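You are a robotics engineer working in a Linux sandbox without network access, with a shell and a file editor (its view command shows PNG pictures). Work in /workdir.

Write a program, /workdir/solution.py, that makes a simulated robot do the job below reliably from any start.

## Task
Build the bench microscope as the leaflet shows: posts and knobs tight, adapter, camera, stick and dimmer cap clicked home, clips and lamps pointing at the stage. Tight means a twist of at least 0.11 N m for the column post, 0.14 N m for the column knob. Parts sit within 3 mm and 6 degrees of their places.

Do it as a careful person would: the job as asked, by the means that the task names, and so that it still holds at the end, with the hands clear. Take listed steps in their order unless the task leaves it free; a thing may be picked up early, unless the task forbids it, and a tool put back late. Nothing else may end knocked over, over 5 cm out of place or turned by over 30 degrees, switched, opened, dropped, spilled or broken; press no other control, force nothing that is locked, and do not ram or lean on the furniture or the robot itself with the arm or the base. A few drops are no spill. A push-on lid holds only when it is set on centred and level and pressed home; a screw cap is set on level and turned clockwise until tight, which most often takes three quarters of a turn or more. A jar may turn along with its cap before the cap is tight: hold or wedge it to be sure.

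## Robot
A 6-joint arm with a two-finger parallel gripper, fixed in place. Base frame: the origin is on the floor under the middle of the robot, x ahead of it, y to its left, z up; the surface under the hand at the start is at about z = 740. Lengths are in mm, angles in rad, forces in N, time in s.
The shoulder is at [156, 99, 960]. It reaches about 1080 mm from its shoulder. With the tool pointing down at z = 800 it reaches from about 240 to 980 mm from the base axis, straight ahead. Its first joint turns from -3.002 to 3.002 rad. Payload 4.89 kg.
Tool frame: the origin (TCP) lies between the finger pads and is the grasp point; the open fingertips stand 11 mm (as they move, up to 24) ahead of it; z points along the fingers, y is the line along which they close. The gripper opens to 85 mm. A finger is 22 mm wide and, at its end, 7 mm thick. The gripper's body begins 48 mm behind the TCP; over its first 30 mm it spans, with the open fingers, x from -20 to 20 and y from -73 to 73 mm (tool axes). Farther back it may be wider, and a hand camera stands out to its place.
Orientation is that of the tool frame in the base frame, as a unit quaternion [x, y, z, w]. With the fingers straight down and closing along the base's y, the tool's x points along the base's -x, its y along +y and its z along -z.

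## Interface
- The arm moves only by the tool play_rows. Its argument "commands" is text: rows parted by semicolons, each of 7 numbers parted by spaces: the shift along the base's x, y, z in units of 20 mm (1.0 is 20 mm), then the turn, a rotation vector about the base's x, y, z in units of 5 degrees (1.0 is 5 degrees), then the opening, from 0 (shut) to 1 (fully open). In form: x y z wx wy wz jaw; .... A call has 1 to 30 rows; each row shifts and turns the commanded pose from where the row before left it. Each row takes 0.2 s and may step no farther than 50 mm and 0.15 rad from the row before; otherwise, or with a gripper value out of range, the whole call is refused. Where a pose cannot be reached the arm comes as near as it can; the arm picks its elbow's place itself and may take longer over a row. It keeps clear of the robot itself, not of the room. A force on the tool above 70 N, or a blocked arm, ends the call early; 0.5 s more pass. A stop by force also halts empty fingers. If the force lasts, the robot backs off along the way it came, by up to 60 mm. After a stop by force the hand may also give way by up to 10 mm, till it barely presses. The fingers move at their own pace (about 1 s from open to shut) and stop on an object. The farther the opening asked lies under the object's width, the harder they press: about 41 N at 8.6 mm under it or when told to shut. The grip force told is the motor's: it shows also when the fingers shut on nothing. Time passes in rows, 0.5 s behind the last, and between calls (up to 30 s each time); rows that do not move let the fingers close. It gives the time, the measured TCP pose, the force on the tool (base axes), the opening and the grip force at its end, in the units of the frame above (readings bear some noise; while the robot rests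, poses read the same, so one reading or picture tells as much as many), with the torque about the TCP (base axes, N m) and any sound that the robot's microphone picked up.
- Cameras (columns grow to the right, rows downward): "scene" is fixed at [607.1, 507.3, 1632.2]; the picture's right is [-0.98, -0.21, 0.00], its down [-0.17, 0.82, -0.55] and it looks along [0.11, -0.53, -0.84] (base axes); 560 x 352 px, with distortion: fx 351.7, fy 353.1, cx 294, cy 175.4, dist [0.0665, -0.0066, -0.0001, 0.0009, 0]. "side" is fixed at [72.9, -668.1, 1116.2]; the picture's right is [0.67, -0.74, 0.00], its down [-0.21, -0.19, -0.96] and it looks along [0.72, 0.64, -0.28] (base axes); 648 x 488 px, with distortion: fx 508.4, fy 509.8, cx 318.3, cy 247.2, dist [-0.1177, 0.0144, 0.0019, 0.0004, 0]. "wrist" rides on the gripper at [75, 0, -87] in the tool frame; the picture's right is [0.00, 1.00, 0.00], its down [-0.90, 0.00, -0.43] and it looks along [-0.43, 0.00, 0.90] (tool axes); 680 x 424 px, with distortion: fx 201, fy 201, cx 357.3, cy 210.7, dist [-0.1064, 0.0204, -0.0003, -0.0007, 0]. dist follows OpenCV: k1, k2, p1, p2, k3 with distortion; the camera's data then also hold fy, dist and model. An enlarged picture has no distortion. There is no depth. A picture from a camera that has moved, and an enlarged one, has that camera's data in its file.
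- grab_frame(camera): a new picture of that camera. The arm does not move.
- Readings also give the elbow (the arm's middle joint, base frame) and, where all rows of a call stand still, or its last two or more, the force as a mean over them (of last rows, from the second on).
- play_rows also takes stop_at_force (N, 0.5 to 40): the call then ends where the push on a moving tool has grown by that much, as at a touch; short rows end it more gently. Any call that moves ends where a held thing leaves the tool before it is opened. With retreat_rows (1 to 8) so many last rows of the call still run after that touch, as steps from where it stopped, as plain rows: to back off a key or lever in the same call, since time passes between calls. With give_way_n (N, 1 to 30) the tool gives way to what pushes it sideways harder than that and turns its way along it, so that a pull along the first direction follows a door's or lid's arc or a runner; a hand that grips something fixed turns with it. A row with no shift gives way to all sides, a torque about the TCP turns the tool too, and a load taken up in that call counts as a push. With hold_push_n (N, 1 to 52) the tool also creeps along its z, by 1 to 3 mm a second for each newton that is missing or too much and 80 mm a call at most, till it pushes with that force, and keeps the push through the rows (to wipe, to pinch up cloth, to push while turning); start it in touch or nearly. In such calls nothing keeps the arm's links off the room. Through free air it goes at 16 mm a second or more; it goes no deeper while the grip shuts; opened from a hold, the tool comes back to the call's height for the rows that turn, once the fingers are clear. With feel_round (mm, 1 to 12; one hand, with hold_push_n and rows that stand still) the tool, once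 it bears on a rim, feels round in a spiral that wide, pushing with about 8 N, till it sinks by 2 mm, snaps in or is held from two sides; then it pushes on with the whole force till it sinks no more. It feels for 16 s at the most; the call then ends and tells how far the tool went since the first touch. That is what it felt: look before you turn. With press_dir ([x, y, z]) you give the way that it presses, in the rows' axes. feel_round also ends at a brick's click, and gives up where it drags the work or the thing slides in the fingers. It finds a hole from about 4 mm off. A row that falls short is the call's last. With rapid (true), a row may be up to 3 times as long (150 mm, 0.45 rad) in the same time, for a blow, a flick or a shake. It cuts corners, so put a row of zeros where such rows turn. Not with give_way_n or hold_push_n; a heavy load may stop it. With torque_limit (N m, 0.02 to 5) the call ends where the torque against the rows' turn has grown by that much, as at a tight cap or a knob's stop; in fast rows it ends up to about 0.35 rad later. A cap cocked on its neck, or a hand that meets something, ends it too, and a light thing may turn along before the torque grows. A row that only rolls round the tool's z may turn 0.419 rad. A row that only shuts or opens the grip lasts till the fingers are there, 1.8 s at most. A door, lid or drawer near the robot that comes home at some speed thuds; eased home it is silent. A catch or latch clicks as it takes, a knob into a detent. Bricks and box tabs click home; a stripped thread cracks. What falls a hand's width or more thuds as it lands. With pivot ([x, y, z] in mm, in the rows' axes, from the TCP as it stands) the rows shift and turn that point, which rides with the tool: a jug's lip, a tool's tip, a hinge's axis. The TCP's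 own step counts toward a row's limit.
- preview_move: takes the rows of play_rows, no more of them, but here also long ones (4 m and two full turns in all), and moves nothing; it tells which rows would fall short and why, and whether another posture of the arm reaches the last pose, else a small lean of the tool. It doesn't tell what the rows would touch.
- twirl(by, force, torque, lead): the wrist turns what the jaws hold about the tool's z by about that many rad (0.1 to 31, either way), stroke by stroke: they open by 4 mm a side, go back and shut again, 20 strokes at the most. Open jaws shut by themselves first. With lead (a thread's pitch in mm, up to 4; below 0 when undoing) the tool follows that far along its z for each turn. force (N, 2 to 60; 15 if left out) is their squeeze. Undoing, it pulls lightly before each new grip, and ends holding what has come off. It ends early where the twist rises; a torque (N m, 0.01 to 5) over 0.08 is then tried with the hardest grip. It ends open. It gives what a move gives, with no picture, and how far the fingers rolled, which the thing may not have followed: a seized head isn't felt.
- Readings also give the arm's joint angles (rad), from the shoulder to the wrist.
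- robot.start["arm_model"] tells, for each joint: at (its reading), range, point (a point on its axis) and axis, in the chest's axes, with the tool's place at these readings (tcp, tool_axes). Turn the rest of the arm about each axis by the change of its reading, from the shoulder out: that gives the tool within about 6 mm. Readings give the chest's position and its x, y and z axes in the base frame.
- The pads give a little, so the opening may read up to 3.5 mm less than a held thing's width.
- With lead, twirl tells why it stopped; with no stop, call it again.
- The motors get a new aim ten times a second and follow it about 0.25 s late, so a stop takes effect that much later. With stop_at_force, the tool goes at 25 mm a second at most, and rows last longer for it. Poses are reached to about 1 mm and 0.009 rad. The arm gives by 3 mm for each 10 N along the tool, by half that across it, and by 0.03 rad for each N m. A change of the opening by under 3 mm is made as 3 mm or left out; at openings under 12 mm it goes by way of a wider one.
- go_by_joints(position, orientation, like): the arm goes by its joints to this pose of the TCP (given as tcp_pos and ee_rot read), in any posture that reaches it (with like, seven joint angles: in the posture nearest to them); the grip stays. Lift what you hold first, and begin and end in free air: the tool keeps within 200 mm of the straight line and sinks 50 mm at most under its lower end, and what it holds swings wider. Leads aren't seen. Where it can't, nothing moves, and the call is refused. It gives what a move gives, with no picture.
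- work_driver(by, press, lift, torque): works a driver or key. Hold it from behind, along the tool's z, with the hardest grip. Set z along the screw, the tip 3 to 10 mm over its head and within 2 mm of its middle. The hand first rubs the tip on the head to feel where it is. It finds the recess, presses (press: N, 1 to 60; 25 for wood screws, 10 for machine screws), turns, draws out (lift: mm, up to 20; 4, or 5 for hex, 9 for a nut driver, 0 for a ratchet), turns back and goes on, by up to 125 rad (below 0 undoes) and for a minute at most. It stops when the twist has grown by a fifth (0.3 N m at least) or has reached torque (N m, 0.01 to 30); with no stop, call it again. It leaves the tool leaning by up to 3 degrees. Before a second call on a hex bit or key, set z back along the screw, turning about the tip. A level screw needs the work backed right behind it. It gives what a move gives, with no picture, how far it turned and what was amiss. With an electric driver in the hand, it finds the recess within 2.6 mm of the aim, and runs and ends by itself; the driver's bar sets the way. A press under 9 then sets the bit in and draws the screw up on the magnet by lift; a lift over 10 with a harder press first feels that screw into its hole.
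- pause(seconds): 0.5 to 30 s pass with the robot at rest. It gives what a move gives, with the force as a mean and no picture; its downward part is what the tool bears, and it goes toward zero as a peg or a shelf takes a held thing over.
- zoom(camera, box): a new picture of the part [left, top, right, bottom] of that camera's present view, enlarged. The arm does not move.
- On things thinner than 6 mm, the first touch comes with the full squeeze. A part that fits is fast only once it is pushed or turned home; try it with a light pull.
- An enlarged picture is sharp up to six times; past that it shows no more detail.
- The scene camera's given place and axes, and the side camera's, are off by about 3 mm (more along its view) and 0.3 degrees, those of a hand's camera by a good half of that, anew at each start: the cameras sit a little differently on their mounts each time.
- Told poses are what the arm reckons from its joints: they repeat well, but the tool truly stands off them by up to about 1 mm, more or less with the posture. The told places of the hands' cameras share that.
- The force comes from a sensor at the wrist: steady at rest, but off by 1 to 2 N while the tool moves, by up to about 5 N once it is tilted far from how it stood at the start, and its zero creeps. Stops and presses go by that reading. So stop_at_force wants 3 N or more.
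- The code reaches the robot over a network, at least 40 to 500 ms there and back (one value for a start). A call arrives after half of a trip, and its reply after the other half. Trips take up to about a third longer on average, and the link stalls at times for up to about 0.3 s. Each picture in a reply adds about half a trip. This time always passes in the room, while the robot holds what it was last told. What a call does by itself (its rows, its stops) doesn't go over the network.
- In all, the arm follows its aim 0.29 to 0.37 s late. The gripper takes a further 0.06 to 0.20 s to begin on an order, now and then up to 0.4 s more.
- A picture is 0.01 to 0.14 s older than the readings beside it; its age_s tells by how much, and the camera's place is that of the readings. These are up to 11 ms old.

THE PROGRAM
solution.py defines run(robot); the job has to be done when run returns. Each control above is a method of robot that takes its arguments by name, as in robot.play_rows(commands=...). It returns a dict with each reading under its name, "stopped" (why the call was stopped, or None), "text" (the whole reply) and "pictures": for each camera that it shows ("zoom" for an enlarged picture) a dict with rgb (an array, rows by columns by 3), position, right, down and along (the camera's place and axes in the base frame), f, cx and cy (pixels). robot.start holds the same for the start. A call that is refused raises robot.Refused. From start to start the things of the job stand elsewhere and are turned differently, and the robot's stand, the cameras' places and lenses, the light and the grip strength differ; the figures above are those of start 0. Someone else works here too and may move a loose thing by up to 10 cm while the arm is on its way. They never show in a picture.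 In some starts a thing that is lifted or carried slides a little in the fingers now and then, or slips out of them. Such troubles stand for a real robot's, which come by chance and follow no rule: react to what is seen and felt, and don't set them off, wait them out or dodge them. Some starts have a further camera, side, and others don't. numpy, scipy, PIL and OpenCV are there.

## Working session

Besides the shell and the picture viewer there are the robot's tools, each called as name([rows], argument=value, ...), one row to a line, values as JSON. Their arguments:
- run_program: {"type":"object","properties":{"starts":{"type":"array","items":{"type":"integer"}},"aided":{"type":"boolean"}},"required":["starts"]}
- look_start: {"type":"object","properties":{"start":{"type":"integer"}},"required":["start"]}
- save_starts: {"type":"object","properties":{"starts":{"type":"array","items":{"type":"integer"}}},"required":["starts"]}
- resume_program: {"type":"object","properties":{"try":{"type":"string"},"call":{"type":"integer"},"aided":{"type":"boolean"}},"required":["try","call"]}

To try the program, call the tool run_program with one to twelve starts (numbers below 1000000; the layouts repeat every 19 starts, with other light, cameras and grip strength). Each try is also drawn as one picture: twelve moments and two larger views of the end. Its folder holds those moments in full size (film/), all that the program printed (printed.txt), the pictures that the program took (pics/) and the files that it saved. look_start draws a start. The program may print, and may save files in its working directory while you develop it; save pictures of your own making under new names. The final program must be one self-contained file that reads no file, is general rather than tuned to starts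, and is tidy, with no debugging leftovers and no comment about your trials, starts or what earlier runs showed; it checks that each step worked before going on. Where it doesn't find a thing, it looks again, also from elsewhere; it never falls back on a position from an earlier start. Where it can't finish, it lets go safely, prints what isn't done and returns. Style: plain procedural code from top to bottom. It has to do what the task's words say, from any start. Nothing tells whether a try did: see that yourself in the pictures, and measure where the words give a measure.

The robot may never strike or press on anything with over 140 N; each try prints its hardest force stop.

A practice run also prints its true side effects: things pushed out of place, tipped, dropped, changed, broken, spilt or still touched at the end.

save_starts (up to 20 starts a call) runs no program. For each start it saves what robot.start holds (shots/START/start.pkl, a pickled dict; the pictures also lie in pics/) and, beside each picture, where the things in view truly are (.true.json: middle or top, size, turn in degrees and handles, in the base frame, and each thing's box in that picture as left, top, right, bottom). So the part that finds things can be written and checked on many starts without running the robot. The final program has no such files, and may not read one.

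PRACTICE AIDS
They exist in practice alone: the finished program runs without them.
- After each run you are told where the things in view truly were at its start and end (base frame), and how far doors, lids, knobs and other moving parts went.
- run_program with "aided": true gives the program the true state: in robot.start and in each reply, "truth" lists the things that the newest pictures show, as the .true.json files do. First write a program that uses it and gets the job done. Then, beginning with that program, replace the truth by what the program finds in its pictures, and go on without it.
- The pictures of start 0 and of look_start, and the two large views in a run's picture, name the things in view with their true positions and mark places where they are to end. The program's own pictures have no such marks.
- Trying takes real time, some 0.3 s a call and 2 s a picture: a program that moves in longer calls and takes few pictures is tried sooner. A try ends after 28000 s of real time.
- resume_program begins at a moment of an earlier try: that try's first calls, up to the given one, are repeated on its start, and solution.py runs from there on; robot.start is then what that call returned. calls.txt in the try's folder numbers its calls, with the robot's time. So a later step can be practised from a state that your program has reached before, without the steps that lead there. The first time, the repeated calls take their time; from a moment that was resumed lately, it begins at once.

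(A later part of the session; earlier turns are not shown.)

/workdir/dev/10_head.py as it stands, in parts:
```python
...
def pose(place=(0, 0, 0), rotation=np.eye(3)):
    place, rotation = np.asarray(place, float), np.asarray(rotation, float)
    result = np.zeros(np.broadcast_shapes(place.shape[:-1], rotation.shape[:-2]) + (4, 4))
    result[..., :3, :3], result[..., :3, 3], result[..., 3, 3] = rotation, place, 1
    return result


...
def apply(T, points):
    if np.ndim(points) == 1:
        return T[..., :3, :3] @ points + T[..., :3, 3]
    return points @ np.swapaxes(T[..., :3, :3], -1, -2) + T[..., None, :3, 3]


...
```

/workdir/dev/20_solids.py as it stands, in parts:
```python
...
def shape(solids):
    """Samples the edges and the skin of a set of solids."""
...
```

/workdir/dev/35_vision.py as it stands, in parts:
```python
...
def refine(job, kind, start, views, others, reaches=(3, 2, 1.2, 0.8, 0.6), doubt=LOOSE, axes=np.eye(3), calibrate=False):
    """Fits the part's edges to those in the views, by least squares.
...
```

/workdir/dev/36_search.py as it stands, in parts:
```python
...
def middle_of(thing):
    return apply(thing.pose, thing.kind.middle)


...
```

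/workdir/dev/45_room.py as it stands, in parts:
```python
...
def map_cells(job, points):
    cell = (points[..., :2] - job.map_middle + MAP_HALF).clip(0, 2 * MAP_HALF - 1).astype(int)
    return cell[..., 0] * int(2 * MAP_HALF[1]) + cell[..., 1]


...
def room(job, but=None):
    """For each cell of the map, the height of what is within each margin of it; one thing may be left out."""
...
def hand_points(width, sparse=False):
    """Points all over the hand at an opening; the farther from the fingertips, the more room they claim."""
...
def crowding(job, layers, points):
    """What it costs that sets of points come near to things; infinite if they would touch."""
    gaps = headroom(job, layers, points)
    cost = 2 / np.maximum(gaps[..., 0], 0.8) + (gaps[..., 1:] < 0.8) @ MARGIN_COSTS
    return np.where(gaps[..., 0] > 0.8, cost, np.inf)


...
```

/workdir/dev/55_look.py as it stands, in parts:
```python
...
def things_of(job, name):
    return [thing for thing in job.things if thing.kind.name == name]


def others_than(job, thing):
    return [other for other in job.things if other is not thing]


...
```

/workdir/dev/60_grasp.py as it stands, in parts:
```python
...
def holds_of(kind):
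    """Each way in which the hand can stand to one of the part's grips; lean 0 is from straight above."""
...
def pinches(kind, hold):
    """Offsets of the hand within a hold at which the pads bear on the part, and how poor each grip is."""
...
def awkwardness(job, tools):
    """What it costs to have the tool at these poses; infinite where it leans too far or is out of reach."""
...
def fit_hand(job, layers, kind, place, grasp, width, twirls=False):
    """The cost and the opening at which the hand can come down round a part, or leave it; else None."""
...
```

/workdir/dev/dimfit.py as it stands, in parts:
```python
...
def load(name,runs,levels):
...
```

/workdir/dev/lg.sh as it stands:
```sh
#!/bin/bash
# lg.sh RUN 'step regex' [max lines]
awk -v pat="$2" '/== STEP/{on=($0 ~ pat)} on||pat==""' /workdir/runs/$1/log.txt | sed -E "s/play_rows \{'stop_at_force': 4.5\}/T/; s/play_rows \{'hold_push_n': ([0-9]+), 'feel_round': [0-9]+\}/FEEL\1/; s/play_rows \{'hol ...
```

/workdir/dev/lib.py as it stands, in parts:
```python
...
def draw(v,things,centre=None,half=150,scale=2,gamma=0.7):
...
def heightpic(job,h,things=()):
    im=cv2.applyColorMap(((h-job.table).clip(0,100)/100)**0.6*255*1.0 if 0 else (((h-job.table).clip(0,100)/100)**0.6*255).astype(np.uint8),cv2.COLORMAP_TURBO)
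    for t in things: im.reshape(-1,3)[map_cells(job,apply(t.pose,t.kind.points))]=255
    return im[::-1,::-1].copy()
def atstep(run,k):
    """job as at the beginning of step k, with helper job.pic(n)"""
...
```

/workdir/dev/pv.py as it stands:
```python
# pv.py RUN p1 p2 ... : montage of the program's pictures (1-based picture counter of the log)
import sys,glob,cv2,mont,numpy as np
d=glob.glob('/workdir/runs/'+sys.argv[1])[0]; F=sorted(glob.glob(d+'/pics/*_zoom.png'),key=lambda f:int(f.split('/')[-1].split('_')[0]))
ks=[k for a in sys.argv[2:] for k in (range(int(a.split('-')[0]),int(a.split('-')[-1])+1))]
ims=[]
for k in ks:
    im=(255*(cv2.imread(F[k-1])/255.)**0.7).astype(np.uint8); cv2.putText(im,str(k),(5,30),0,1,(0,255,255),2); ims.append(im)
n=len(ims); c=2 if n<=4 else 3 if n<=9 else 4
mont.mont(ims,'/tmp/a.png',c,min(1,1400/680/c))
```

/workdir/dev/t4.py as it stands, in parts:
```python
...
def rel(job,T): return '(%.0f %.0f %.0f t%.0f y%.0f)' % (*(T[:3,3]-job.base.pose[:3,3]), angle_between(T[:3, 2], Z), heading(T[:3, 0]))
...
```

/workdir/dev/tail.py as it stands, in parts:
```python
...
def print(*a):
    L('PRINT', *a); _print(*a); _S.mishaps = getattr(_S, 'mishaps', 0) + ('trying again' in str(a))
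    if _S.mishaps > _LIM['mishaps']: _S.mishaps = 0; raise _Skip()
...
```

View /tmp/a.png

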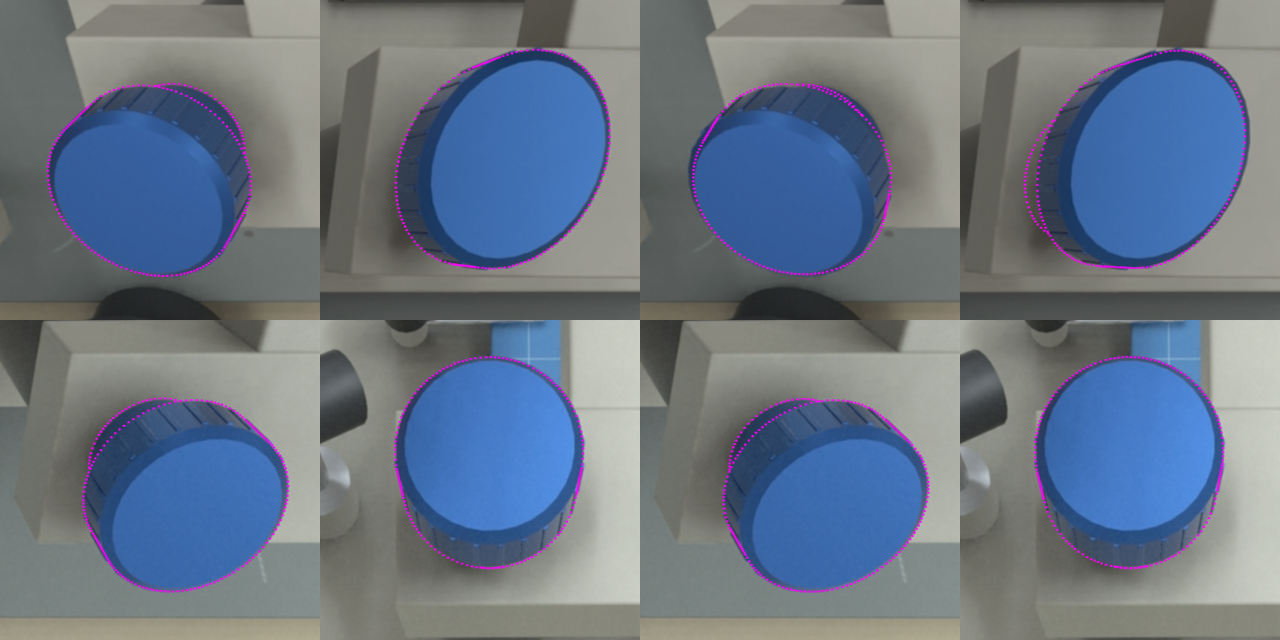

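```bash
cd /workdir/dev; ./lg.sh 019_start38 'STEP 9 ' 50 150 | awk '!/plan .*(None|to \(30)/' | head -24; echo; ./lg.sh 019_start41 'STEP 3 ' 120 150| awk '!/plan .*(None|to \(-18)/' | head -40; echo;  ./lg.sh 019_start41 'STEP 17 ' 40 170
```

```text
c399 p114 == STEP 9 side lamp cpu 63 real 1092 mem 268
c405 p117 inspect True 0.54 (120.6 -364.5 -16.7 t92 y-82) moved 1.1 
c405 p117 PRINT side lamp: there is no room to take the side lamp; trying again
c412 p120 inspect True 0.55 (120.6 -364.5 -16.4 t92 y-82) moved 0.2 
c412 p120 PRINT side lamp: there is no room to take the side lamp; trying again
c419 p123 inspect True 0.54 (120.3 -364.4 -16.1 t92 y-82) moved 0.4 

c162 p57 == STEP 3 stage clip cpu 46 real 393 mem 267
c168 p60 inspect True 0.68 (-129.8 255.1 -10.9 t90 y161) moved 0.6 
c168 p60 plan 0.3s cost 8.9 w31 lean 277 open 41/41 tilt 0/3 at [ 4.8 21.3 15.5] to (-25.5 -225.7 -11.5 t90 y24)
c176 p61 picked w 30.9 last look q0.81 s1.00 [ 0.1 0.1 -0. ] err [0.1 0. 0.1]
c178 p61 play_rows {} [-132.2 272.5 130.8] F [0.0, 0.4, -0.3] w 0.0 the held thing left the tool; the commande ['thud']
c178 p61 PRINT stage clip: the stage clip slipped out of the fingers; trying again
c179 p61 play_rows {} [-132.1 272.8 135.8] F [0.1, -0.2, -0.3] w 0.0 ['thud, thud']
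c229 p86 STOCK cpu 22 cap:0.84 plate:0.90 clip:0.74 arm:0.74 camera:0.57 monitor:0.66 light:0.70 lens:0.71 tube:0.82 tube:0.81 adapter:0.76 knob:0.79 
c241 p92 inspect True 0.33 (259.4 119.1 3.8 t167 y-84) moved 16.8 
c241 p92 PRINT stage clip: there is no room to take the stage clip; trying again
c255 p98 inspect True 0.35 (260.5 128.4 8.4 t156 y96) moved 36.4 
c255 p98 PRINT stage clip: there is no room to take the stage clip; trying again
c269 p104 inspect True 0.33 (271.2 124.1 9.1 t170 y-92) moved 30.1 
c269 p104 PRINT stage clip: there is no room to take the stage clip; trying again
c286 p110 inspect True 0.33 (270.2 131.2 5.8 t173 y73) moved 33.6 
c286 p110 PRINT stage clip: there is no room to take the stage clip; trying again
c299 p116 inspect True 0.34 (267.2 126.0 -21.8 t5 y70) moved 8.3 
c299 p116 PRINT stage clip: there is no room to take the stage clip; trying again

c1293 p449 == STEP 17 monitor cpu 410 real 3189 mem 307
c1297 p451 support True 0.69 (68.7 -1.0 73.3 t0 y-0) moved 0.5 
c1303 p454 inspect True 0.60 (127.4 -159.8 -18.2 t0 y0) moved 0.2 
c1303 p454 plan 0.1s cost 2.3 w12 lean 0 open 22/22 tilt 0/0 at [ 0. 0. 72.6] to (44.1 58.1 93.3 t0 y-0)
c1311 p455 picked w 12.0 last look q0.83 s1.00 [-0.2 -0.4 -0. ] err [ 0.2 0. -0.9]
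c1314 p456 grip ok w 12.0 0.79 0.80 0.71 0.76 0.77 [-0.1 0. 0. ] [ 0.2 -0.2 0.1]
c1320 p457 grip SLIP w 12.0 0.58 0.72 0.72 0.68 0.60 [-0.9 -0.1 6.5] [-0. -0.8 -0.2]
c1323 p458 grip SLIP w 12.0 0.70 0.71 0.71 0.68 0.72 [ 0.3 -0. 0.1] [ 0.1 -0.1 -0. ]
c1328 p459 grip ok w 12.0 0.69 0.70 0.68 0.68 0.41 [ 0.2 -0. 0.1] [ 0. -0. -0.]
c1329 p460 sighted e0.67 s0.20 [ 0.1 0.1 -0. ]
c1332 p460 T [ 44. 57.1 182.6] F [0.6, -0.9, -1.0] w 12.0
c1333 p460 PUSH9 [ 44.4 57.2 174.8] F [-0.3, -3.4, -0.6] w 12.0
c1334 p460 PUSH18 [ 44.5 57.6 171.4] F [-3.5, -1.3, 18.6] w 12.0
c1335 p460 sink True off [-0.1 -0.3 -0.2] F [ 1.5 -2.7 1.8]
c1342 p462 inspect True 0.66 (46.1 58.8 93.5 t5 y-1) moved 1.4 misfit 0.1 0.2 5.5 -0.6
c1342 p462 plan 0.1s cost 2.5 w12 lean 0 open 22/22 tilt 5/5 at [ 0. 0. 72.6] to (46.1 58.8 93.3 t5 y-1)
c1350 p463 picked w 12.0 last look q0.68 s1.00 [-0.5 -0.2 -0. ] err [-0.2 0. 0.1]
c1351 p463 sink True off [-0.1 -0.3 0.2] F [ 0.4 -0.7 1.4]
c1358 p465 inspect True 0.63 (46.2 58.6 93.8 t6 y-1) moved 0.6 misfit 0.1 0.5 5.7 -0.7
c1358 p465 plan 0.0s cost 2.5 w12 lean 0 open 22/22 tilt 6/6 at [ 0. 0. 72.6] to (46.2 58.6 93.3 t6 y-1)
c1366 p466 picked w 12.0 last look q0.67 s1.00 [-0.6 -0.1 -0. ] err [ 0. 0. -1.2]
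c1367 p466 T [ 38.9 58.4 165. ] F [0.9, -0.9, -0.7] w 12.0
c1367 p466 sink True off [-0.2 -0.2 0.6] F [ 0.9 -0.9 -0.7]
c1374 p468 inspect True 0.64 (46.7 58.6 93.7 t7 y-1) moved 0.7 misfit 0.6 0.5 7.5 -0.7
c1374 p468 plan 0.0s cost 2.7 w12 lean 0 open 22/22 tilt 7/7 at [ 0. 0. 72.6] to (46.7 58.6 93.3 t7 y-1)
c1382 p469 picked w 12.0 last look q0.67 s1.00 [-0.4 -0. -0. ] err [-0.3 0. -0.7]
c1383 p469 T [ 37.1 58.9 165.1] F [0.8, -1.2, -1.0] w 12.0
c1383 p469 sink True off [-0.2 -0.1 0.5] F [ 0.8 -1.2 -1. ]
c1390 p471 inspect True 0.66 (46.5 58.8 93.8 t7 y-1) moved 0.8 misfit 0.5 0.5 7.3 -0.8
c1390 p471 plan 0.0s cost 2.7 w12 lean 0 open 22/22 tilt 7/7 at [ 0. 0. 72.6] to (46.5 58.8 93.3 t7 y-1)
c1398 p472 picked w 12.0 last look q0.68 s1.00 [-0.6 -0.2 -0. ] err [ 0.4 0. -0.4]
c1399 p472 T [ 37.3 58. 165.4] F [0.7, -1.0, -1.6] w 12.0
c1399 p472 sink True off [-0.1 -0.4 0.5] F [ 0.7 -1. -1.6]
c1406 p474 inspect True 0.63 (46.5 58.5 93.8 t7 y-1) moved 0.6 misfit 0.5 0.5 7.2 -0.7
c1406 p474 plan 0.0s cost 2.7 w12 lean 0 open 22/22 tilt 7/7 at [ 0. 0. 72.6] to (46.5 58.5 93.3 t7 y-1)
c1414 p475 picked w 12.0 last look q0.70 s1.00 [-0.6 -0.1 -0. ] err [-0.1 0. -0.5]
c1415 p475 T [ 37.5 58.5 165.5] F [0.7, -1.0, -0.7] w 12.0
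c1415 p475 sink True off [-0. -0.2 0.7] F [ 0.7 -1. -0.7]
c1422 p477 inspect True 0.63 (46.4 58.6 93.8 t7 y-1) moved 0.7 misfit 0.3 0.6 7.2 -0.8
c1422 p477 plan 0.0s cost 2.7 w12 lean 0 open 22/22 tilt 7/7 at [ 0. 0. 72.6] to (46.4 58.6 93.3 t7 y-1)
```

```bash
cd /workdir/dev; cat ../runs/019_start{38,39,40,41,42,45,46,47}/log.txt | awk '/== STEP/{n=$8} /sighted/{e=substr($5,2); s=substr($6,2); if(e<0.55) print n,$5,$6; c++} END{print c}' | sort | uniq -c | sort -k2,2 | awk '{printf "%s %s %s %s; ",$1,$2,$3,$4}'; echo; python sinks.py 019 2>&1 | tail -20 | cut -c1-220
```

```text
1 155  ; 1 arm e0.16 s0.10; 1 cpu e0.00 s0.00; 1 cpu e0.53 s0.22; 1 knob e0.49 s0.21; 1 tube e0.00 s0.00; 
dimmer cap (0 plain) 38 P9:1.2 P20:1.0 P28:-0.2|39 P9:0.8 P20:-0.1|40 P9:3.7 P20:0.7|41 P9:4.3 P20:-0.2|42 P9:1.1 P20:-0.1|43 P9:1.0 P20:0.1|44 P9:0.7 P20:-0.3|45 P9:0.9 P20:0.7 P28:-0.2|46 P9:1.2 P20:1.1 P28:-0.2|47 P9:
stage plate (9 plain) 42 P9:0.2
stage clip (14 plain) 39 P9:1.2|41 P9:0.4|42 P9:1.3 P18:1.2|42 P9:1.0|43 P9:10.6|44 P9:9.2|44 P9:10.1|47 P9:11.0
column post (16 plain) 40 P9:4.9 P18:4.8|42 P9:13.2|44 P9:12.2|44 P9:12.3|46 P9:5.5 P18:5.5 NO|46 P9:5.3 P18:5.3
spacer tube (24 plain) 39 P9:13.9 P18:6.2|40 P9:90.2(-2.8,-0.4) P18:2.6|44 P9:17.1 P18:0.3
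side lamp (16 plain) 39 P9:9.0|39 P9:8.9|40 P9:11.3 NO|40 P9:8.7 NO|40 P9:6.2(1.0,0.7) P18:5.7(1.9,0.4) NO|41 P9:-0.2|41 P9:10.8|42 P9:10.8|45 P9:11.3
lens arm (11 plain) 42 P9:1.3 P18:1.2|44 P9:1.5 P18:1.5
column knob (26 plain) 44 P9:11.1|45 P9:5.4 P18:3.3
ring light (7 plain) 47 P9:17.3
zoom lens (2 plain) 38 P9:1.4 P18:0.6|39 P9:1.0|40 P9:1.0|41 P9:1.0|46 P9:1.5 P18:1.0|47 P9:0.9
adapter (0 plain) 38 P9:5.5 P20:3.1 P28:-1.0|39 P9:5.5 P20:4.3 P28:1.7|40 P9:5.4 P20:3.4 P28:0.9|41 P9:5.1 P20:3.7 P28:-0.3|42 P9:5.5 P20:3.8 P28:1.4|45 P9:5.6 P20:3.1 P28:-1.9|46 P9:5.5 P20:4.4 P28:2.3|47 P9:4.2 P20:1.5
camera (0 plain) 38 P9:1.0 P20:0.7 P28:0.7|39 P9:1.1 P20:0.6 P28:0.0|40 P9:0.3 P20:-0.4 P28:-1.1|41 P9:6.7 P20:-0.9(-0.5,-1.7) P28:-2.8|42 P9:1.0 P20:0.3 P28:-0.2|45 P9:1.1 P20:0.3 P28:-0.1|46 P9:1.1 P20:0.9 P28:0.7|47 P
monitor (27 plain) 41 P9:3.1 P18:-0.3|42 P9:0.3
stick (0 plain) 38 P9:2.8 P20:2.6 P28:2.4|38 P32:-1.8 LOST|39 P9:2.8 P20:1.9 P28:1.6|39 P32:-2.2 P42:-2.8 LOST|40 P9:1.7 P20:0.8 P28:-0.6|41 P9:6.4 P20:1.1(-0.8,0.9)|42 P9:2.0 P20:0.4|45 P9:1.3 P20:-0.3|46 P9:2.2 P20:1.9
```

```bash
cd /workdir/dev; export OMP_NUM_THREADS=1 OPENBLAS_NUM_THREADS=1
cat > e.py <<'E'
import glob,rp,numpy as np
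for d in sorted(glob.glob('/workdir/runs/01[89]_start*')):
    _,R=rp.load(d.split('/')[-1]); t0=None; out=[]
    for k in range(1,len(R)):
        n,kw,r=R[k]
        if n=='zoom': continue
        if n=='play_rows' and kw['commands'].count(';')==0 and kw['commands'].endswith('0.0000') and r['gripper_width']>2 and r['gripper_force']>10 and t0 is None: t0=r['t']; p0=np.array(r['tcp_pos']); w=r['gripper_width']
        elif t0 is not None and 'left the tool' in str(r['stopped']):
            d3=np.array(r['tcp_pos'])-p0; out.append('w%.0f t%.1f up%.0f side%.0f'%(w,r['t']-t0,d3[2],np.hypot(*d3[:2]))); t0=None
        elif r['gripper_force']<5 and r['gripper_width']>w+3 if t0 else False: t0=None
    print(d[-11:],out)
E
python e.py; ./lg.sh 019_start38 'STEP 18 ' 30 150 | grep -v 'grip ok\|plan'; ./lg.sh 019_start39 'STEP 17 ' 50 150 | grep -v 'grip ok\|plan'
```

```text
018_start30 ['w13 t1.7 up15 side0']
018_start31 ['w13 t30.2 up32 side308']
018_start32 []
018_start33 []
018_start34 ['w12 t1.1 up8 side0', 'w25 t2.4 up22 side0']
018_start35 []
018_start36 ['w13 t19.2 up34 side319', 'w18 t11.9 up32 side368', 'w12 t3.4 up92 side0']
018_start37 ['w60 t6.2 up112 side173']
019_start38 []
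019_start39 ['w13 t3.6 up120 side0']
019_start40 ['w16 t3.1 up92 side0', 'w42 t3.5 up120 side1']
019_start41 ['w31 t3.6 up121 side1', 'w34 t3.0 up92 side1']
019_start42 ['w6 t18.7 up6 side508']
019_start43 []
019_start44 ['w28 t5.5 up26 side188']
019_start45 []
019_start46 ['w34 t3.3 up83 side0']
019_start47 []
c917 p262 == STEP 18 stick cpu 330 real 2657 mem 268
c921 p264 support True 0.72 (-18.4 1.1 150.8 t1 y-0) moved 0.9 
c927 p267 inspect True 0.58 (-94.8 -304.5 -17.3 t0 y0) moved 1.2 
c935 p268 picked w 17.2 last look q0.61 s1.00 [-0.3 0.2 -0. ] err [ 0.4 0. -0.2]
c944 p271 sighted e0.91 s0.82 [0.6 0.7 0. ]
c948 p271 T [-17.7 1.7 230.8] F [-2.6, -1.3, 0.3] w 16.8
c949 p271 PUSH9 [-17.7 1.4 227.7] F [-4.1, -1.7, 10.5] w 16.8
c951 p271 PUSH20 [-17.7 1.2 227.5] F [-5.3, -0.9, 19.2] w 16.8
c953 p271 PUSH28 [-17.6 1.4 227.3] F [-5.8, -2.4, 26.9] w 16.8
c955 p271 sink True off [ 0.2 -0.1 2.8] F [-3. -2.7 9.3]
c962 p273 inspect True 0.63 (-19.4 2.0 188.9 t0 y-180) moved 3.1 misfit 0.0 2.9 0.0 0.5
c968 p273 T [-19. 1. 248.2] F [-2.9, -1.0, 1.6] w 0.0
c969 p273 PUSH32 [-18.9 1.1 246.4] F [-3.8, -2.0, 28.3] w 0.0 ['snap']
c973 p273 pressed True
c977 p275 inspect True 0.68 (-19.2 1.9 187.4 t0 y0) moved 1.6 misfit 0.0 1.4 0.0 0.2
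c978 p275 PRINT Not done: side lamp
c978 p275 END cpu 332
c954 p270 == STEP 17 monitor cpu 165 real 2420 mem 292
c958 p272 support True 0.57 (68.7 -0.2 73.2 t0 y0) moved 0.7 
c964 p275 inspect True 0.57 (127.5 -159.9 -18.3 t0 y0) moved 0.4 
c972 p276 picked w 12.1 last look q0.81 s1.00 [-0.4 -0.4 -0. ] err [0.6 0. 0.7]
c982 p279 sighted e0.63 s0.18 [ 0. -0.3 -0. ]
c987 p279 sink True off [-0.7 -0.1 -0.7] F [-2.7 1. 1.9]
c994 p281 inspect True 0.61 (45.0 58.4 93.3 t5 y0) moved 2.0 misfit 0.0 0.1 4.9 -0.2
c1002 p282 picked w 12.1 last look q0.58 s1.00 [-0.6 -0.3 -0. ] err [-0.9 0. -0.3]
c1003 p282 sink True off [-0.2 -0.5 0.1] F [-3.4 0.6 3.2]
c1010 p284 inspect True 0.58 (46.3 58.2 93.6 t7 y-0) moved 0.6 misfit 0.5 0.3 7.5 -0.4
c1018 p285 picked w 12.1 last look q0.56 s1.00 [-0.8 -0. -0. ] err [-0.1 0. -0.2]
c1019 p285 sink True off [-0.3 -0.3 0.2] F [-4.6 1.4 2.9]
c1026 p287 inspect True 0.56 (43.2 58.6 93.6 t5 y-0) moved 2.0 misfit 0.0 0.3 5.0 -0.7
```

```bash
cd /workdir/dev; export OMP_NUM_THREADS=1 OPENBLAS_NUM_THREADS=1
cat > e.py <<'E'
from t4 import *
job=atstep('019_start38',9); step=job.step; k=step.kind
th=[t for t in things_of(job,'side lamp') if t.pose[2,2]<.5][0]
views=[job.pic(n) for n in (115,116,117)]; f=refine(job,k,th.pose,views,others_than(job,th)); th.pose=f.pose; print(job.rel(th.pose),th.pose[:3,:3].round(2))
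ims=[draw(v,[th],middle_of(th),200,1.0) for v in views]
c=map_cells(job,middle_of(th)); h=job.floor; r,cc=divmod(c,h.shape[1])
im=heightpic(job,np.maximum(h,room(job,th)[:,0].reshape(h.shape)),[th])[::-1,::-1][r-100:r+100,cc-100:cc+100][::-1,::-1]
cv2.imwrite('/tmp/a.png',np.hstack(ims+[cv2.resize(im,None,fx=2,fy=2,interpolation=0)]))
E
python e.py
```

```text
(120.5 -364.4 -16.6 t91.9 y-82) [[ 0.14 -0.03 -0.99]
 [-0.99  0.01 -0.14]
 [ 0.02  1.   -0.03]]
```

View /tmp/a.png

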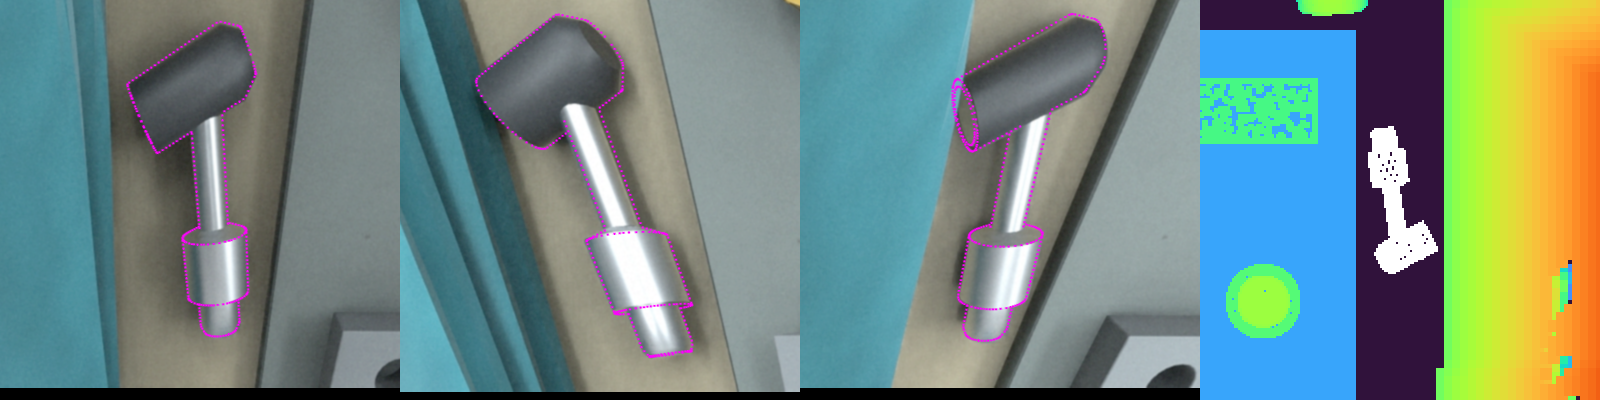

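```bash
cd /workdir/dev; export OMP_NUM_THREADS=1 OPENBLAS_NUM_THREADS=1
./lg.sh 019_start38 'STEP 9 ' 14 150 | sed -n 3,14p
cat > e.py <<'E'
from t4 import *
job=atstep('019_start38',9); step=job.step; k=step.kind
th=[t for t in things_of(job,'side lamp') if t.pose[2,2]<.5][0]
views=[job.pic(n) for n in (115,116,117)]; f=refine(job,k,th.pose,views,others_than(job,th)); th.pose=f.pose; job.width=85
layers=room(job,th)
for h in holds_of(k):
    T=th.pose@h.pose; a=awkwardness(job,T[None])[0]
    if a<1.0:
        o,c=pinches(k,h); gr=h.pose@pose(o); hand=hand_points(round(h.grip.width+6),True)
        cr=np.array([crowding(job,layers,apply(th.pose@g,hand)) for g in gr]); ok=np.isfinite(cr)
        fh=[fit_hand(job,layers,k,th.pose,g,h.grip.width) for g in gr[ok]]
        print(h.grip.width,h.lean,'awk %.2f'%a,len(o),ok.sum(),sum(x is not None for x in fh),(c+cr).min(initial=99).round(1))
E
python e.py
```

```text
c405 p117 plan 0.1s None
c405 p117 plan 1.3s cost 14.6 w18 lean 330 open 28/54 tilt 60/30 at [ -0. -15.8 40.7] to (30.1 74.0 -11.0 t0 y-123)
c405 p117 plan 0.0s None
c405 p117 plan 1.2s cost 14.6 w8 lean 330 open 18/44 tilt 61/30 at [ -4.7 -17.6 51.3] to (30.1 74.0 -11.0 t0 y-123)
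c405 p117 plan 0.0s None
c405 p117 plan 1.1s cost 14.9 w18 lean 330 open 28/54 tilt 60/30 at [ -0. -15.8 40.7] to (30.1 74.0 -11.0 t0 y-123)
c405 p117 plan 0.0s None
c405 p117 plan 1.1s cost 15.0 w18 lean 330 open 28/54 tilt 60/30 at [ -0. -15.8 40.7] to (30.1 74.0 -11.0 t0 y-123)
c405 p117 plan 0.0s None
c405 p117 plan 0.9s cost 15.3 w18 lean 330 open 28/54 tilt 60/30 at [ 0. 14.5 38.5] to (30.1 74.0 -11.0 t0 y87)
c405 p117 plan 0.1s None
c405 p117 plan 0.9s cost 15.2 w18 lean 330 open 28/54 tilt 60/30 at [ 0. 14.5 38.5] to (30.1 74.0 -11.0 t0 y87)
18 75 awk 0.96 173 0 0 99.0
18 60 awk 0.61 217 0 0 99.0
18 75 awk 0.25 173 0 0 99.0
18 90 awk 0.10 135 0 0 99.0
18 90 awk 1.00 135 0 0 99.0
18 270 awk 0.28 135 0 0 99.0
18 285 awk 0.42 173 0 0 99.0
18 300 awk 0.78 217 0 0 99.0
8 75 awk 0.96 0 0 0 99.0
8 90 awk 0.82 0 0 0 99.0
8 60 awk 0.61 0 0 0 99.0
8 75 awk 0.25 0 0 0 99.0
8 90 awk 0.11 0 0 0 99.0
8 105 awk 0.18 0 0 0 99.0
8 90 awk 1.00 0 0 0 99.0
8 270 awk 0.98 0 0 0 99.0
8 255 awk 0.37 0 0 0 99.0
8 270 awk 0.28 0 0 0 99.0
8 285 awk 0.42 0 0 0 99.0
8 300 awk 0.78 0 0 0 99.0
```

```bash
cd /workdir/dev; ./lg.sh 019_start40 'STEP [89] ' 75 140 | grep -v 'plan.*None' | cut -d' ' -f1- | head -70; ./lg.sh 019_start46 'STEP [45] ' 60 140 | grep -B8 -A12 'sink False'
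```

```text
c423 p131 == STEP 8 side lamp cpu 80 real 1166 mem 294
c429 p134 inspect True 0.66 (162.3 -268.5 -18.0 t0 y-98) moved 0.7 
c429 p134 plan 0.6s cost 3.2 w16 lean 345 open 26/26 tilt 15/15 at [ 0.8 0. 73.1] to (30.0 -74.0 -11.0 t0 y123)
c437 p135 picked w 15.8 last look q0.73 s1.00 [-0.2 -0.8 -0. ] err [0.1 0. 0.5]
c440 p136 grip ok w 15.8 0.71 0.72 0.70 0.66 0.71 [-0.3 0.1 -0.1] [ 0.7 -0.2 -0.3]
c445 p137 grip ok w 15.8 0.64 0.68 0.64 0.59 0.61 [-0.7 -0.2 -0.2] [ 0.3 0. -0.1]
c446 p138 sighted e0.75 s0.57 [-0.5 0.5 0. ]
c451 p138 sink True off [ 0.3 -0.1 -0.2] F [-0.8 -0.7 0.8]
c459 p140 inspect True 0.75 (30.5 -71.9 -12.1 t1 y124) moved 2.0 misfit 2.1 -1.1 1.4 0.7
c459 p140 plan 0.1s cost 5.1 w16 lean 0 open 26/26 tilt 1/1 at [-4.6 0. 77.1] to (30.5 -71.9 -11.0 t1 y123)
c467 p141 picked w 15.8 last look q0.79 s0.83 [-0.1 -0.3 -0.1] err [ 0.4 0. -0.4]
c467 p141 sink True off [ 0.2 -0.8 -1.2] F [ 0. -0.3 0.5]
c475 p143 inspect True 0.63 (30.3 -72.0 -11.7 t1 y123) moved 0.8 misfit 2.0 -0.7 1.3 0.3
c475 p143 == STEP 9 side lamp cpu 82 real 1258 mem 294
c481 p146 inspect True 0.55 (209.1 -166.9 -25.5 t0 y108) moved 0.3 
c481 p146 plan 0.8s cost 4.5 w16 lean 0 open 26/26 tilt 0/0 at [-4.6 0. 80.9] to (30.0 74.0 -11.0 t0 y-123)
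c489 p147 picked w 15.8 last look q0.59 s1.00 [ 0.2 -0.3 -0. ] err [-0.1 0. 0.2]
c492 p148 grip ok w 15.8 0.41 0.47 0.48 0.41 0.46 [-0.1 0.4 0. ] [0.6 0.6 0.3]
c497 p149 grip ok w 15.5 0.39 0.44 0.42 0.42 0.42 [-0.2 -0. -0. ] [-0.2 1.8 0.1]
c498 p150 sighted e0.89 s0.34 [-0.5 0.9 0. ]
c501 p150 T [31.4 76.6 81.8] F [0.1, -0.3, 0.4] w 15.5
c502 p150 PUSH9 [31.8 76.4 81.7] F [-1.4, -0.5, 8.4] w 15.5
c504 p150 play_rows {'stop_at_force': 7} [32.4 75.7 81.5] F [0.2, 0.0, 1.0] w 15.5
c505 p150 play_rows {'stop_at_force': 7} [30.2 76.5 81.8] F [0.0, -0.4, 0.6] w 15.5
c506 p150 play_rows {'stop_at_force': 7} [31.7 77.5 81.8] F [0.1, -0.4, 0.6] w 15.5
c507 p150 play_rows {'stop_at_force': 7} [30.2 75.4 81.8] F [-0.1, -0.6, 0.6] w 15.5
c508 p150 play_rows {'stop_at_force': 7} [30.8 77.2 81.5] F [0.0, -0.9, 0.7] w 15.5
c509 p150 play_rows {'stop_at_force': 7} [32.4 74.9 81.5] F [-0.2, -0.7, 0.7] w 15.5
c510 p150 play_rows {'stop_at_force': 7} [34.1 77.2 81.6] F [-0.2, -0.4, 0.3] w 15.5
c511 p150 play_rows {'stop_at_force': 7} [28.2 76.9 81.7] F [0.3, -0.5, 0.3] w 15.5
c512 p150 play_rows {'stop_at_force': 7} [33.5 74.5 81.2] F [-0.2, 0.0, 0.3] w 15.5
c513 p150 play_rows {'stop_at_force': 7} [30.5 79. 81.6] F [-0.2, -0.3, 0.8] w 15.5
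c514 p150 play_rows {'stop_at_force': 7} [30.5 73.9 81.7] F [-0.3, 0.2, 0.7] w 15.5
c515 p150 play_rows {'stop_at_force': 7} [33.2 77.7 81.5] F [0.0, -0.6, 0.5] w 15.5
c516 p150 play_rows {'stop_at_force': 7} [28.5 75.9 81.6] F [0.2, -0.3, 0.7] w 15.5
c517 p150 play_rows {'stop_at_force': 7} [33.7 75.6 81.3] F [-0.7, -0.8, 0.5] w 15.5
c518 p150 play_rows {'stop_at_force': 7} [29.5 78.5 81.4] F [0.0, -0.5, 0.4] w 15.5
c519 p150 play_rows {'stop_at_force': 7} [31.9 73.6 81.4] F [-0.2, -0.1, 0.4] w 15.5
c520 p150 play_rows {'stop_at_force': 7} [31.9 78.6 81.7] F [-0.3, -0.5, 0.3] w 15.5
c521 p150 play_rows {'stop_at_force': 7} [29.5 74.2 81.6] F [-0.3, -0.2, 0.6] w 15.5
c521 p150 sink False off [-1.7 -2.1 11.2] F [-0.3 -0.2 0.6]
c524 p151 grip SLIP w 15.5 0.39 0.42 0.46 0.59 0.46 [-10.3 0. 2.1] [ 0.4 -17.7 -0.5]
c528 p152 grip ok w 15.5 0.56 0.65 0.55 0.62 0.47 [0.1 0.2 0.1] [ 0.9 -1. -0.6]
c529 p153 sighted e0.85 s0.33 [-0.4 0.8 0. ]
c532 p153 T [35. 80.1 80.3] F [-0.8, -1.3, 0.6] w 15.5
c533 p153 PUSH9 [35.5 80.2 79.9] F [-0.5, -0.1, 8.5] w 15.5
c535 p153 play_rows {'stop_at_force': 7} [36.4 79.6 79.8] F [-0.7, -0.7, 0.1] w 15.5
c536 p153 play_rows {'stop_at_force': 7} [34.2 80.1 79.7] F [-0.5, -0.8, 0.1] w 15.5
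c537 p153 play_rows {'stop_at_force': 7} [35.6 80.5 79.5] F [-0.6, -1.0, 0.4] w 15.5
c538 p153 play_rows {'stop_at_force': 7} [35.1 78.9 79.6] F [-0.5, -0.7, 0.4] w 15.5
c539 p153 play_rows {'stop_at_force': 7} [33.4 80.7 79.3] F [-0.6, -1.1, 1.1] w 15.5
c541 p153 play_rows {'stop_at_force': 7} [37.8 80.1 79.2] F [0.1, -1.0, -0.1] w 15.5
c542 p153 play_rows {'stop_at_force': 7} [32.4 80.5 79.2] F [-0.9, -1.2, 0.8] w 15.5
c544 p153 play_rows {'stop_at_force': 7} [34.7 81.8 79.1] F [-0.2, -1.1, 0.4] w 15.5
c546 p153 play_rows {'stop_at_force': 7} [36.6 81.6 79. ] F [-0.6, -1.0, 0.1] w 15.5
c548 p153 play_rows {'stop_at_force': 7} [37.4 78.7 79. ] F [-1.2, -0.9, 0.1] w 15.5
c550 p153 play_rows {'stop_at_force': 7} [35.9 77.3 78.7] F [-0.3, -0.6, -0.3] w 15.5
c552 p153 play_rows {'stop_at_force': 7} [33.6 77.8 78.6] F [-0.3, -0.3, 0.0] w 15.5
c552 p153 sink False off [-1.6 -2. 7.4] F [-0.3 -0.3 0. ]
c555 p154 grip ok w 15.5 0.61 0.54 0.52 0.67 0.50 [ 0.1 -0.1 0. ] [ 0. -0.5 -0.3]
c559 p155 grip ok w 15.5 0.60 0.47 0.61 0.47 0.48 [ 0.1 0. -0. ] [ 0.3 -0.1 -0.3]
c560 p156 sighted e0.80 s0.32 [-0.4 0.9 0. ]
c565 p156 T [36.2 81.3 77.6] F [-0.5, -0.6, -0.4] w 15.5
c566 p156 PUSH9 [36.7 81.1 77.3] F [0.3, 0.8, 8.4] w 15.5
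c568 p156 PUSH18 [37.6 80.8 76.8] F [2.7, 0.2, 15.2] w 15.5
c569 p156 sink False off [1.6 0.1 5.8] F [ 2.8 -0.3 6.1]
c572 p157 grip ok w 15.5 0.62 0.49 0.59 0.48 0.65 [ 0.1 -0.1 -0. ] [-0.4 0. 0. ]
c576 p158 grip ok w 15.5 0.59 0.61 0.53 0.60 0.58 [-0. -0. -0.1] [ 0.1 0.7 -0.2]
c576 p158 PRINT side lamp: the side lamp does not go in; trying again
c578 p159 grip ok w 15.5 0.62 0.63 0.51 0.57 0.61 [0.1 0.1 0. ] [ 0.1 -0.2 0.2]
c290 p87 plan 0.2s cost 2.3 w16 lean 0 open 26/26 tilt 0/0 at [ 0. 0. 88.] to (68.0 30.0 0.0 t0 y-15)
c298 p88 picked w 16.0 last look q0.63 s1.00 [ 0.3 -0.2 -0. ] err [-0.1 0. -0.1]
c301 p89 grip ok w 16.0 0.76 0.65 0.56 0.54 0.47 [0.1 0.1 0. ] [-0.4 0.4 0. ]
c305 p90 grip ok w 15.6 0.61 0.41 0.50 0.46 0.34 [ 0.1 -0. 0. ] [ 0.1 0.4 -0. ]
c306 p91 sighted e0.86 s0.45 [ 0.2 -0.2 0. ]
c310 p91 T [68.1 30.1 93.4] F [0.9, 0.5, -2.0] w 15.6
c311 p91 PUSH9 [68.3 30.1 93.4] F [-2.5, 0.9, 8.3] w 15.6
c313 p91 PUSH18 [68.3 30. 93.4] F [-3.1, 1.0, 17.3] w 15.6
c314 p91 sink False off [ 0.5 -0. 5.5] F [-0.2 0.6 3.3]
c317 p92 grip ok w 15.6 0.70 0.65 0.68 0.64 0.54 [0.1 0. 0. ] [ 0. 0.8 -0. ]
c321 p93 grip ok w 15.6 0.62 0.64 0.47 0.67 0.53 [ 0. -0. 0.] [ 0.2 0. -0. ]
c322 p94 sighted e0.88 s0.45 [0.3 0. 0. ]
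c326 p94 T [67.8 30.2 93.2] F [0.9, -0.4, -2.0] w 15.6
c327 p94 PUSH9 [67.7 30.2 93.2] F [1.2, 0.8, 8.0] w 15.6
c329 p94 PUSH18 [67.7 30.2 93.2] F [-0.1, 0.9, 17.0] w 15.6
c330 p94 sink True off [0.3 0. 5.3] F [0.2 0.4 3.3]
c337 p96 inspect True 0.66 (68.5 30.3 -0.5 t0 y-15) moved 1.0 misfit 0.6 -0.5 0.0 0.0
c337 p96 plan 0.1s cost 2.3 w16 lean 0 open 26/26 tilt 0/0 at [ 0. 0. 88.] to (68.5 30.3 0.0 t0 y0)
c345 p97 picked w 15.6 last look q0.54 s0.91 [-0.2 0. -0. ] err [0.3 0. 0.5]
c345 p97 sink True off [-0.5 -0.1 -0.4] F [ 0. -1.7 0.3]
c346 p97 twirl {'by': 30, 'torque': 0.16, 'lead': 1} [67.7 29.7 84.6] F [0.4, 0.1, 0.3] w 25.0 [18.326]
```

```bash
cd /workdir/dev; export OMP_NUM_THREADS=1; python pv.py 019_start40 136 148-149 151-152 158; python - <<'E'
import cv2
im=cv2.imread('/tmp/a.png'); print(im.shape); cv2.imwrite('/tmp/a.png',cv2.resize(im,None,fx=0.75,fy=0.75,interpolation=cv2.INTER_AREA))
E
cat ../runs/01[89]_start*/log.txt | awk '/picked w/{w=$6} / grip /{d=w-$7; if(w!=""){k=($5=="SLIP"?"SLIP":"ok") " " (d>0.25?"dropW":(d<-0.25?"upW":"same")); c[k]++}; w=$7} END{for(k in c)print k,c[k]}'
```

```text
(580, 1401, 3)
ok upW 1
ok same 700
ok dropW 24
SLIP dropW 1
SLIP same 62
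```

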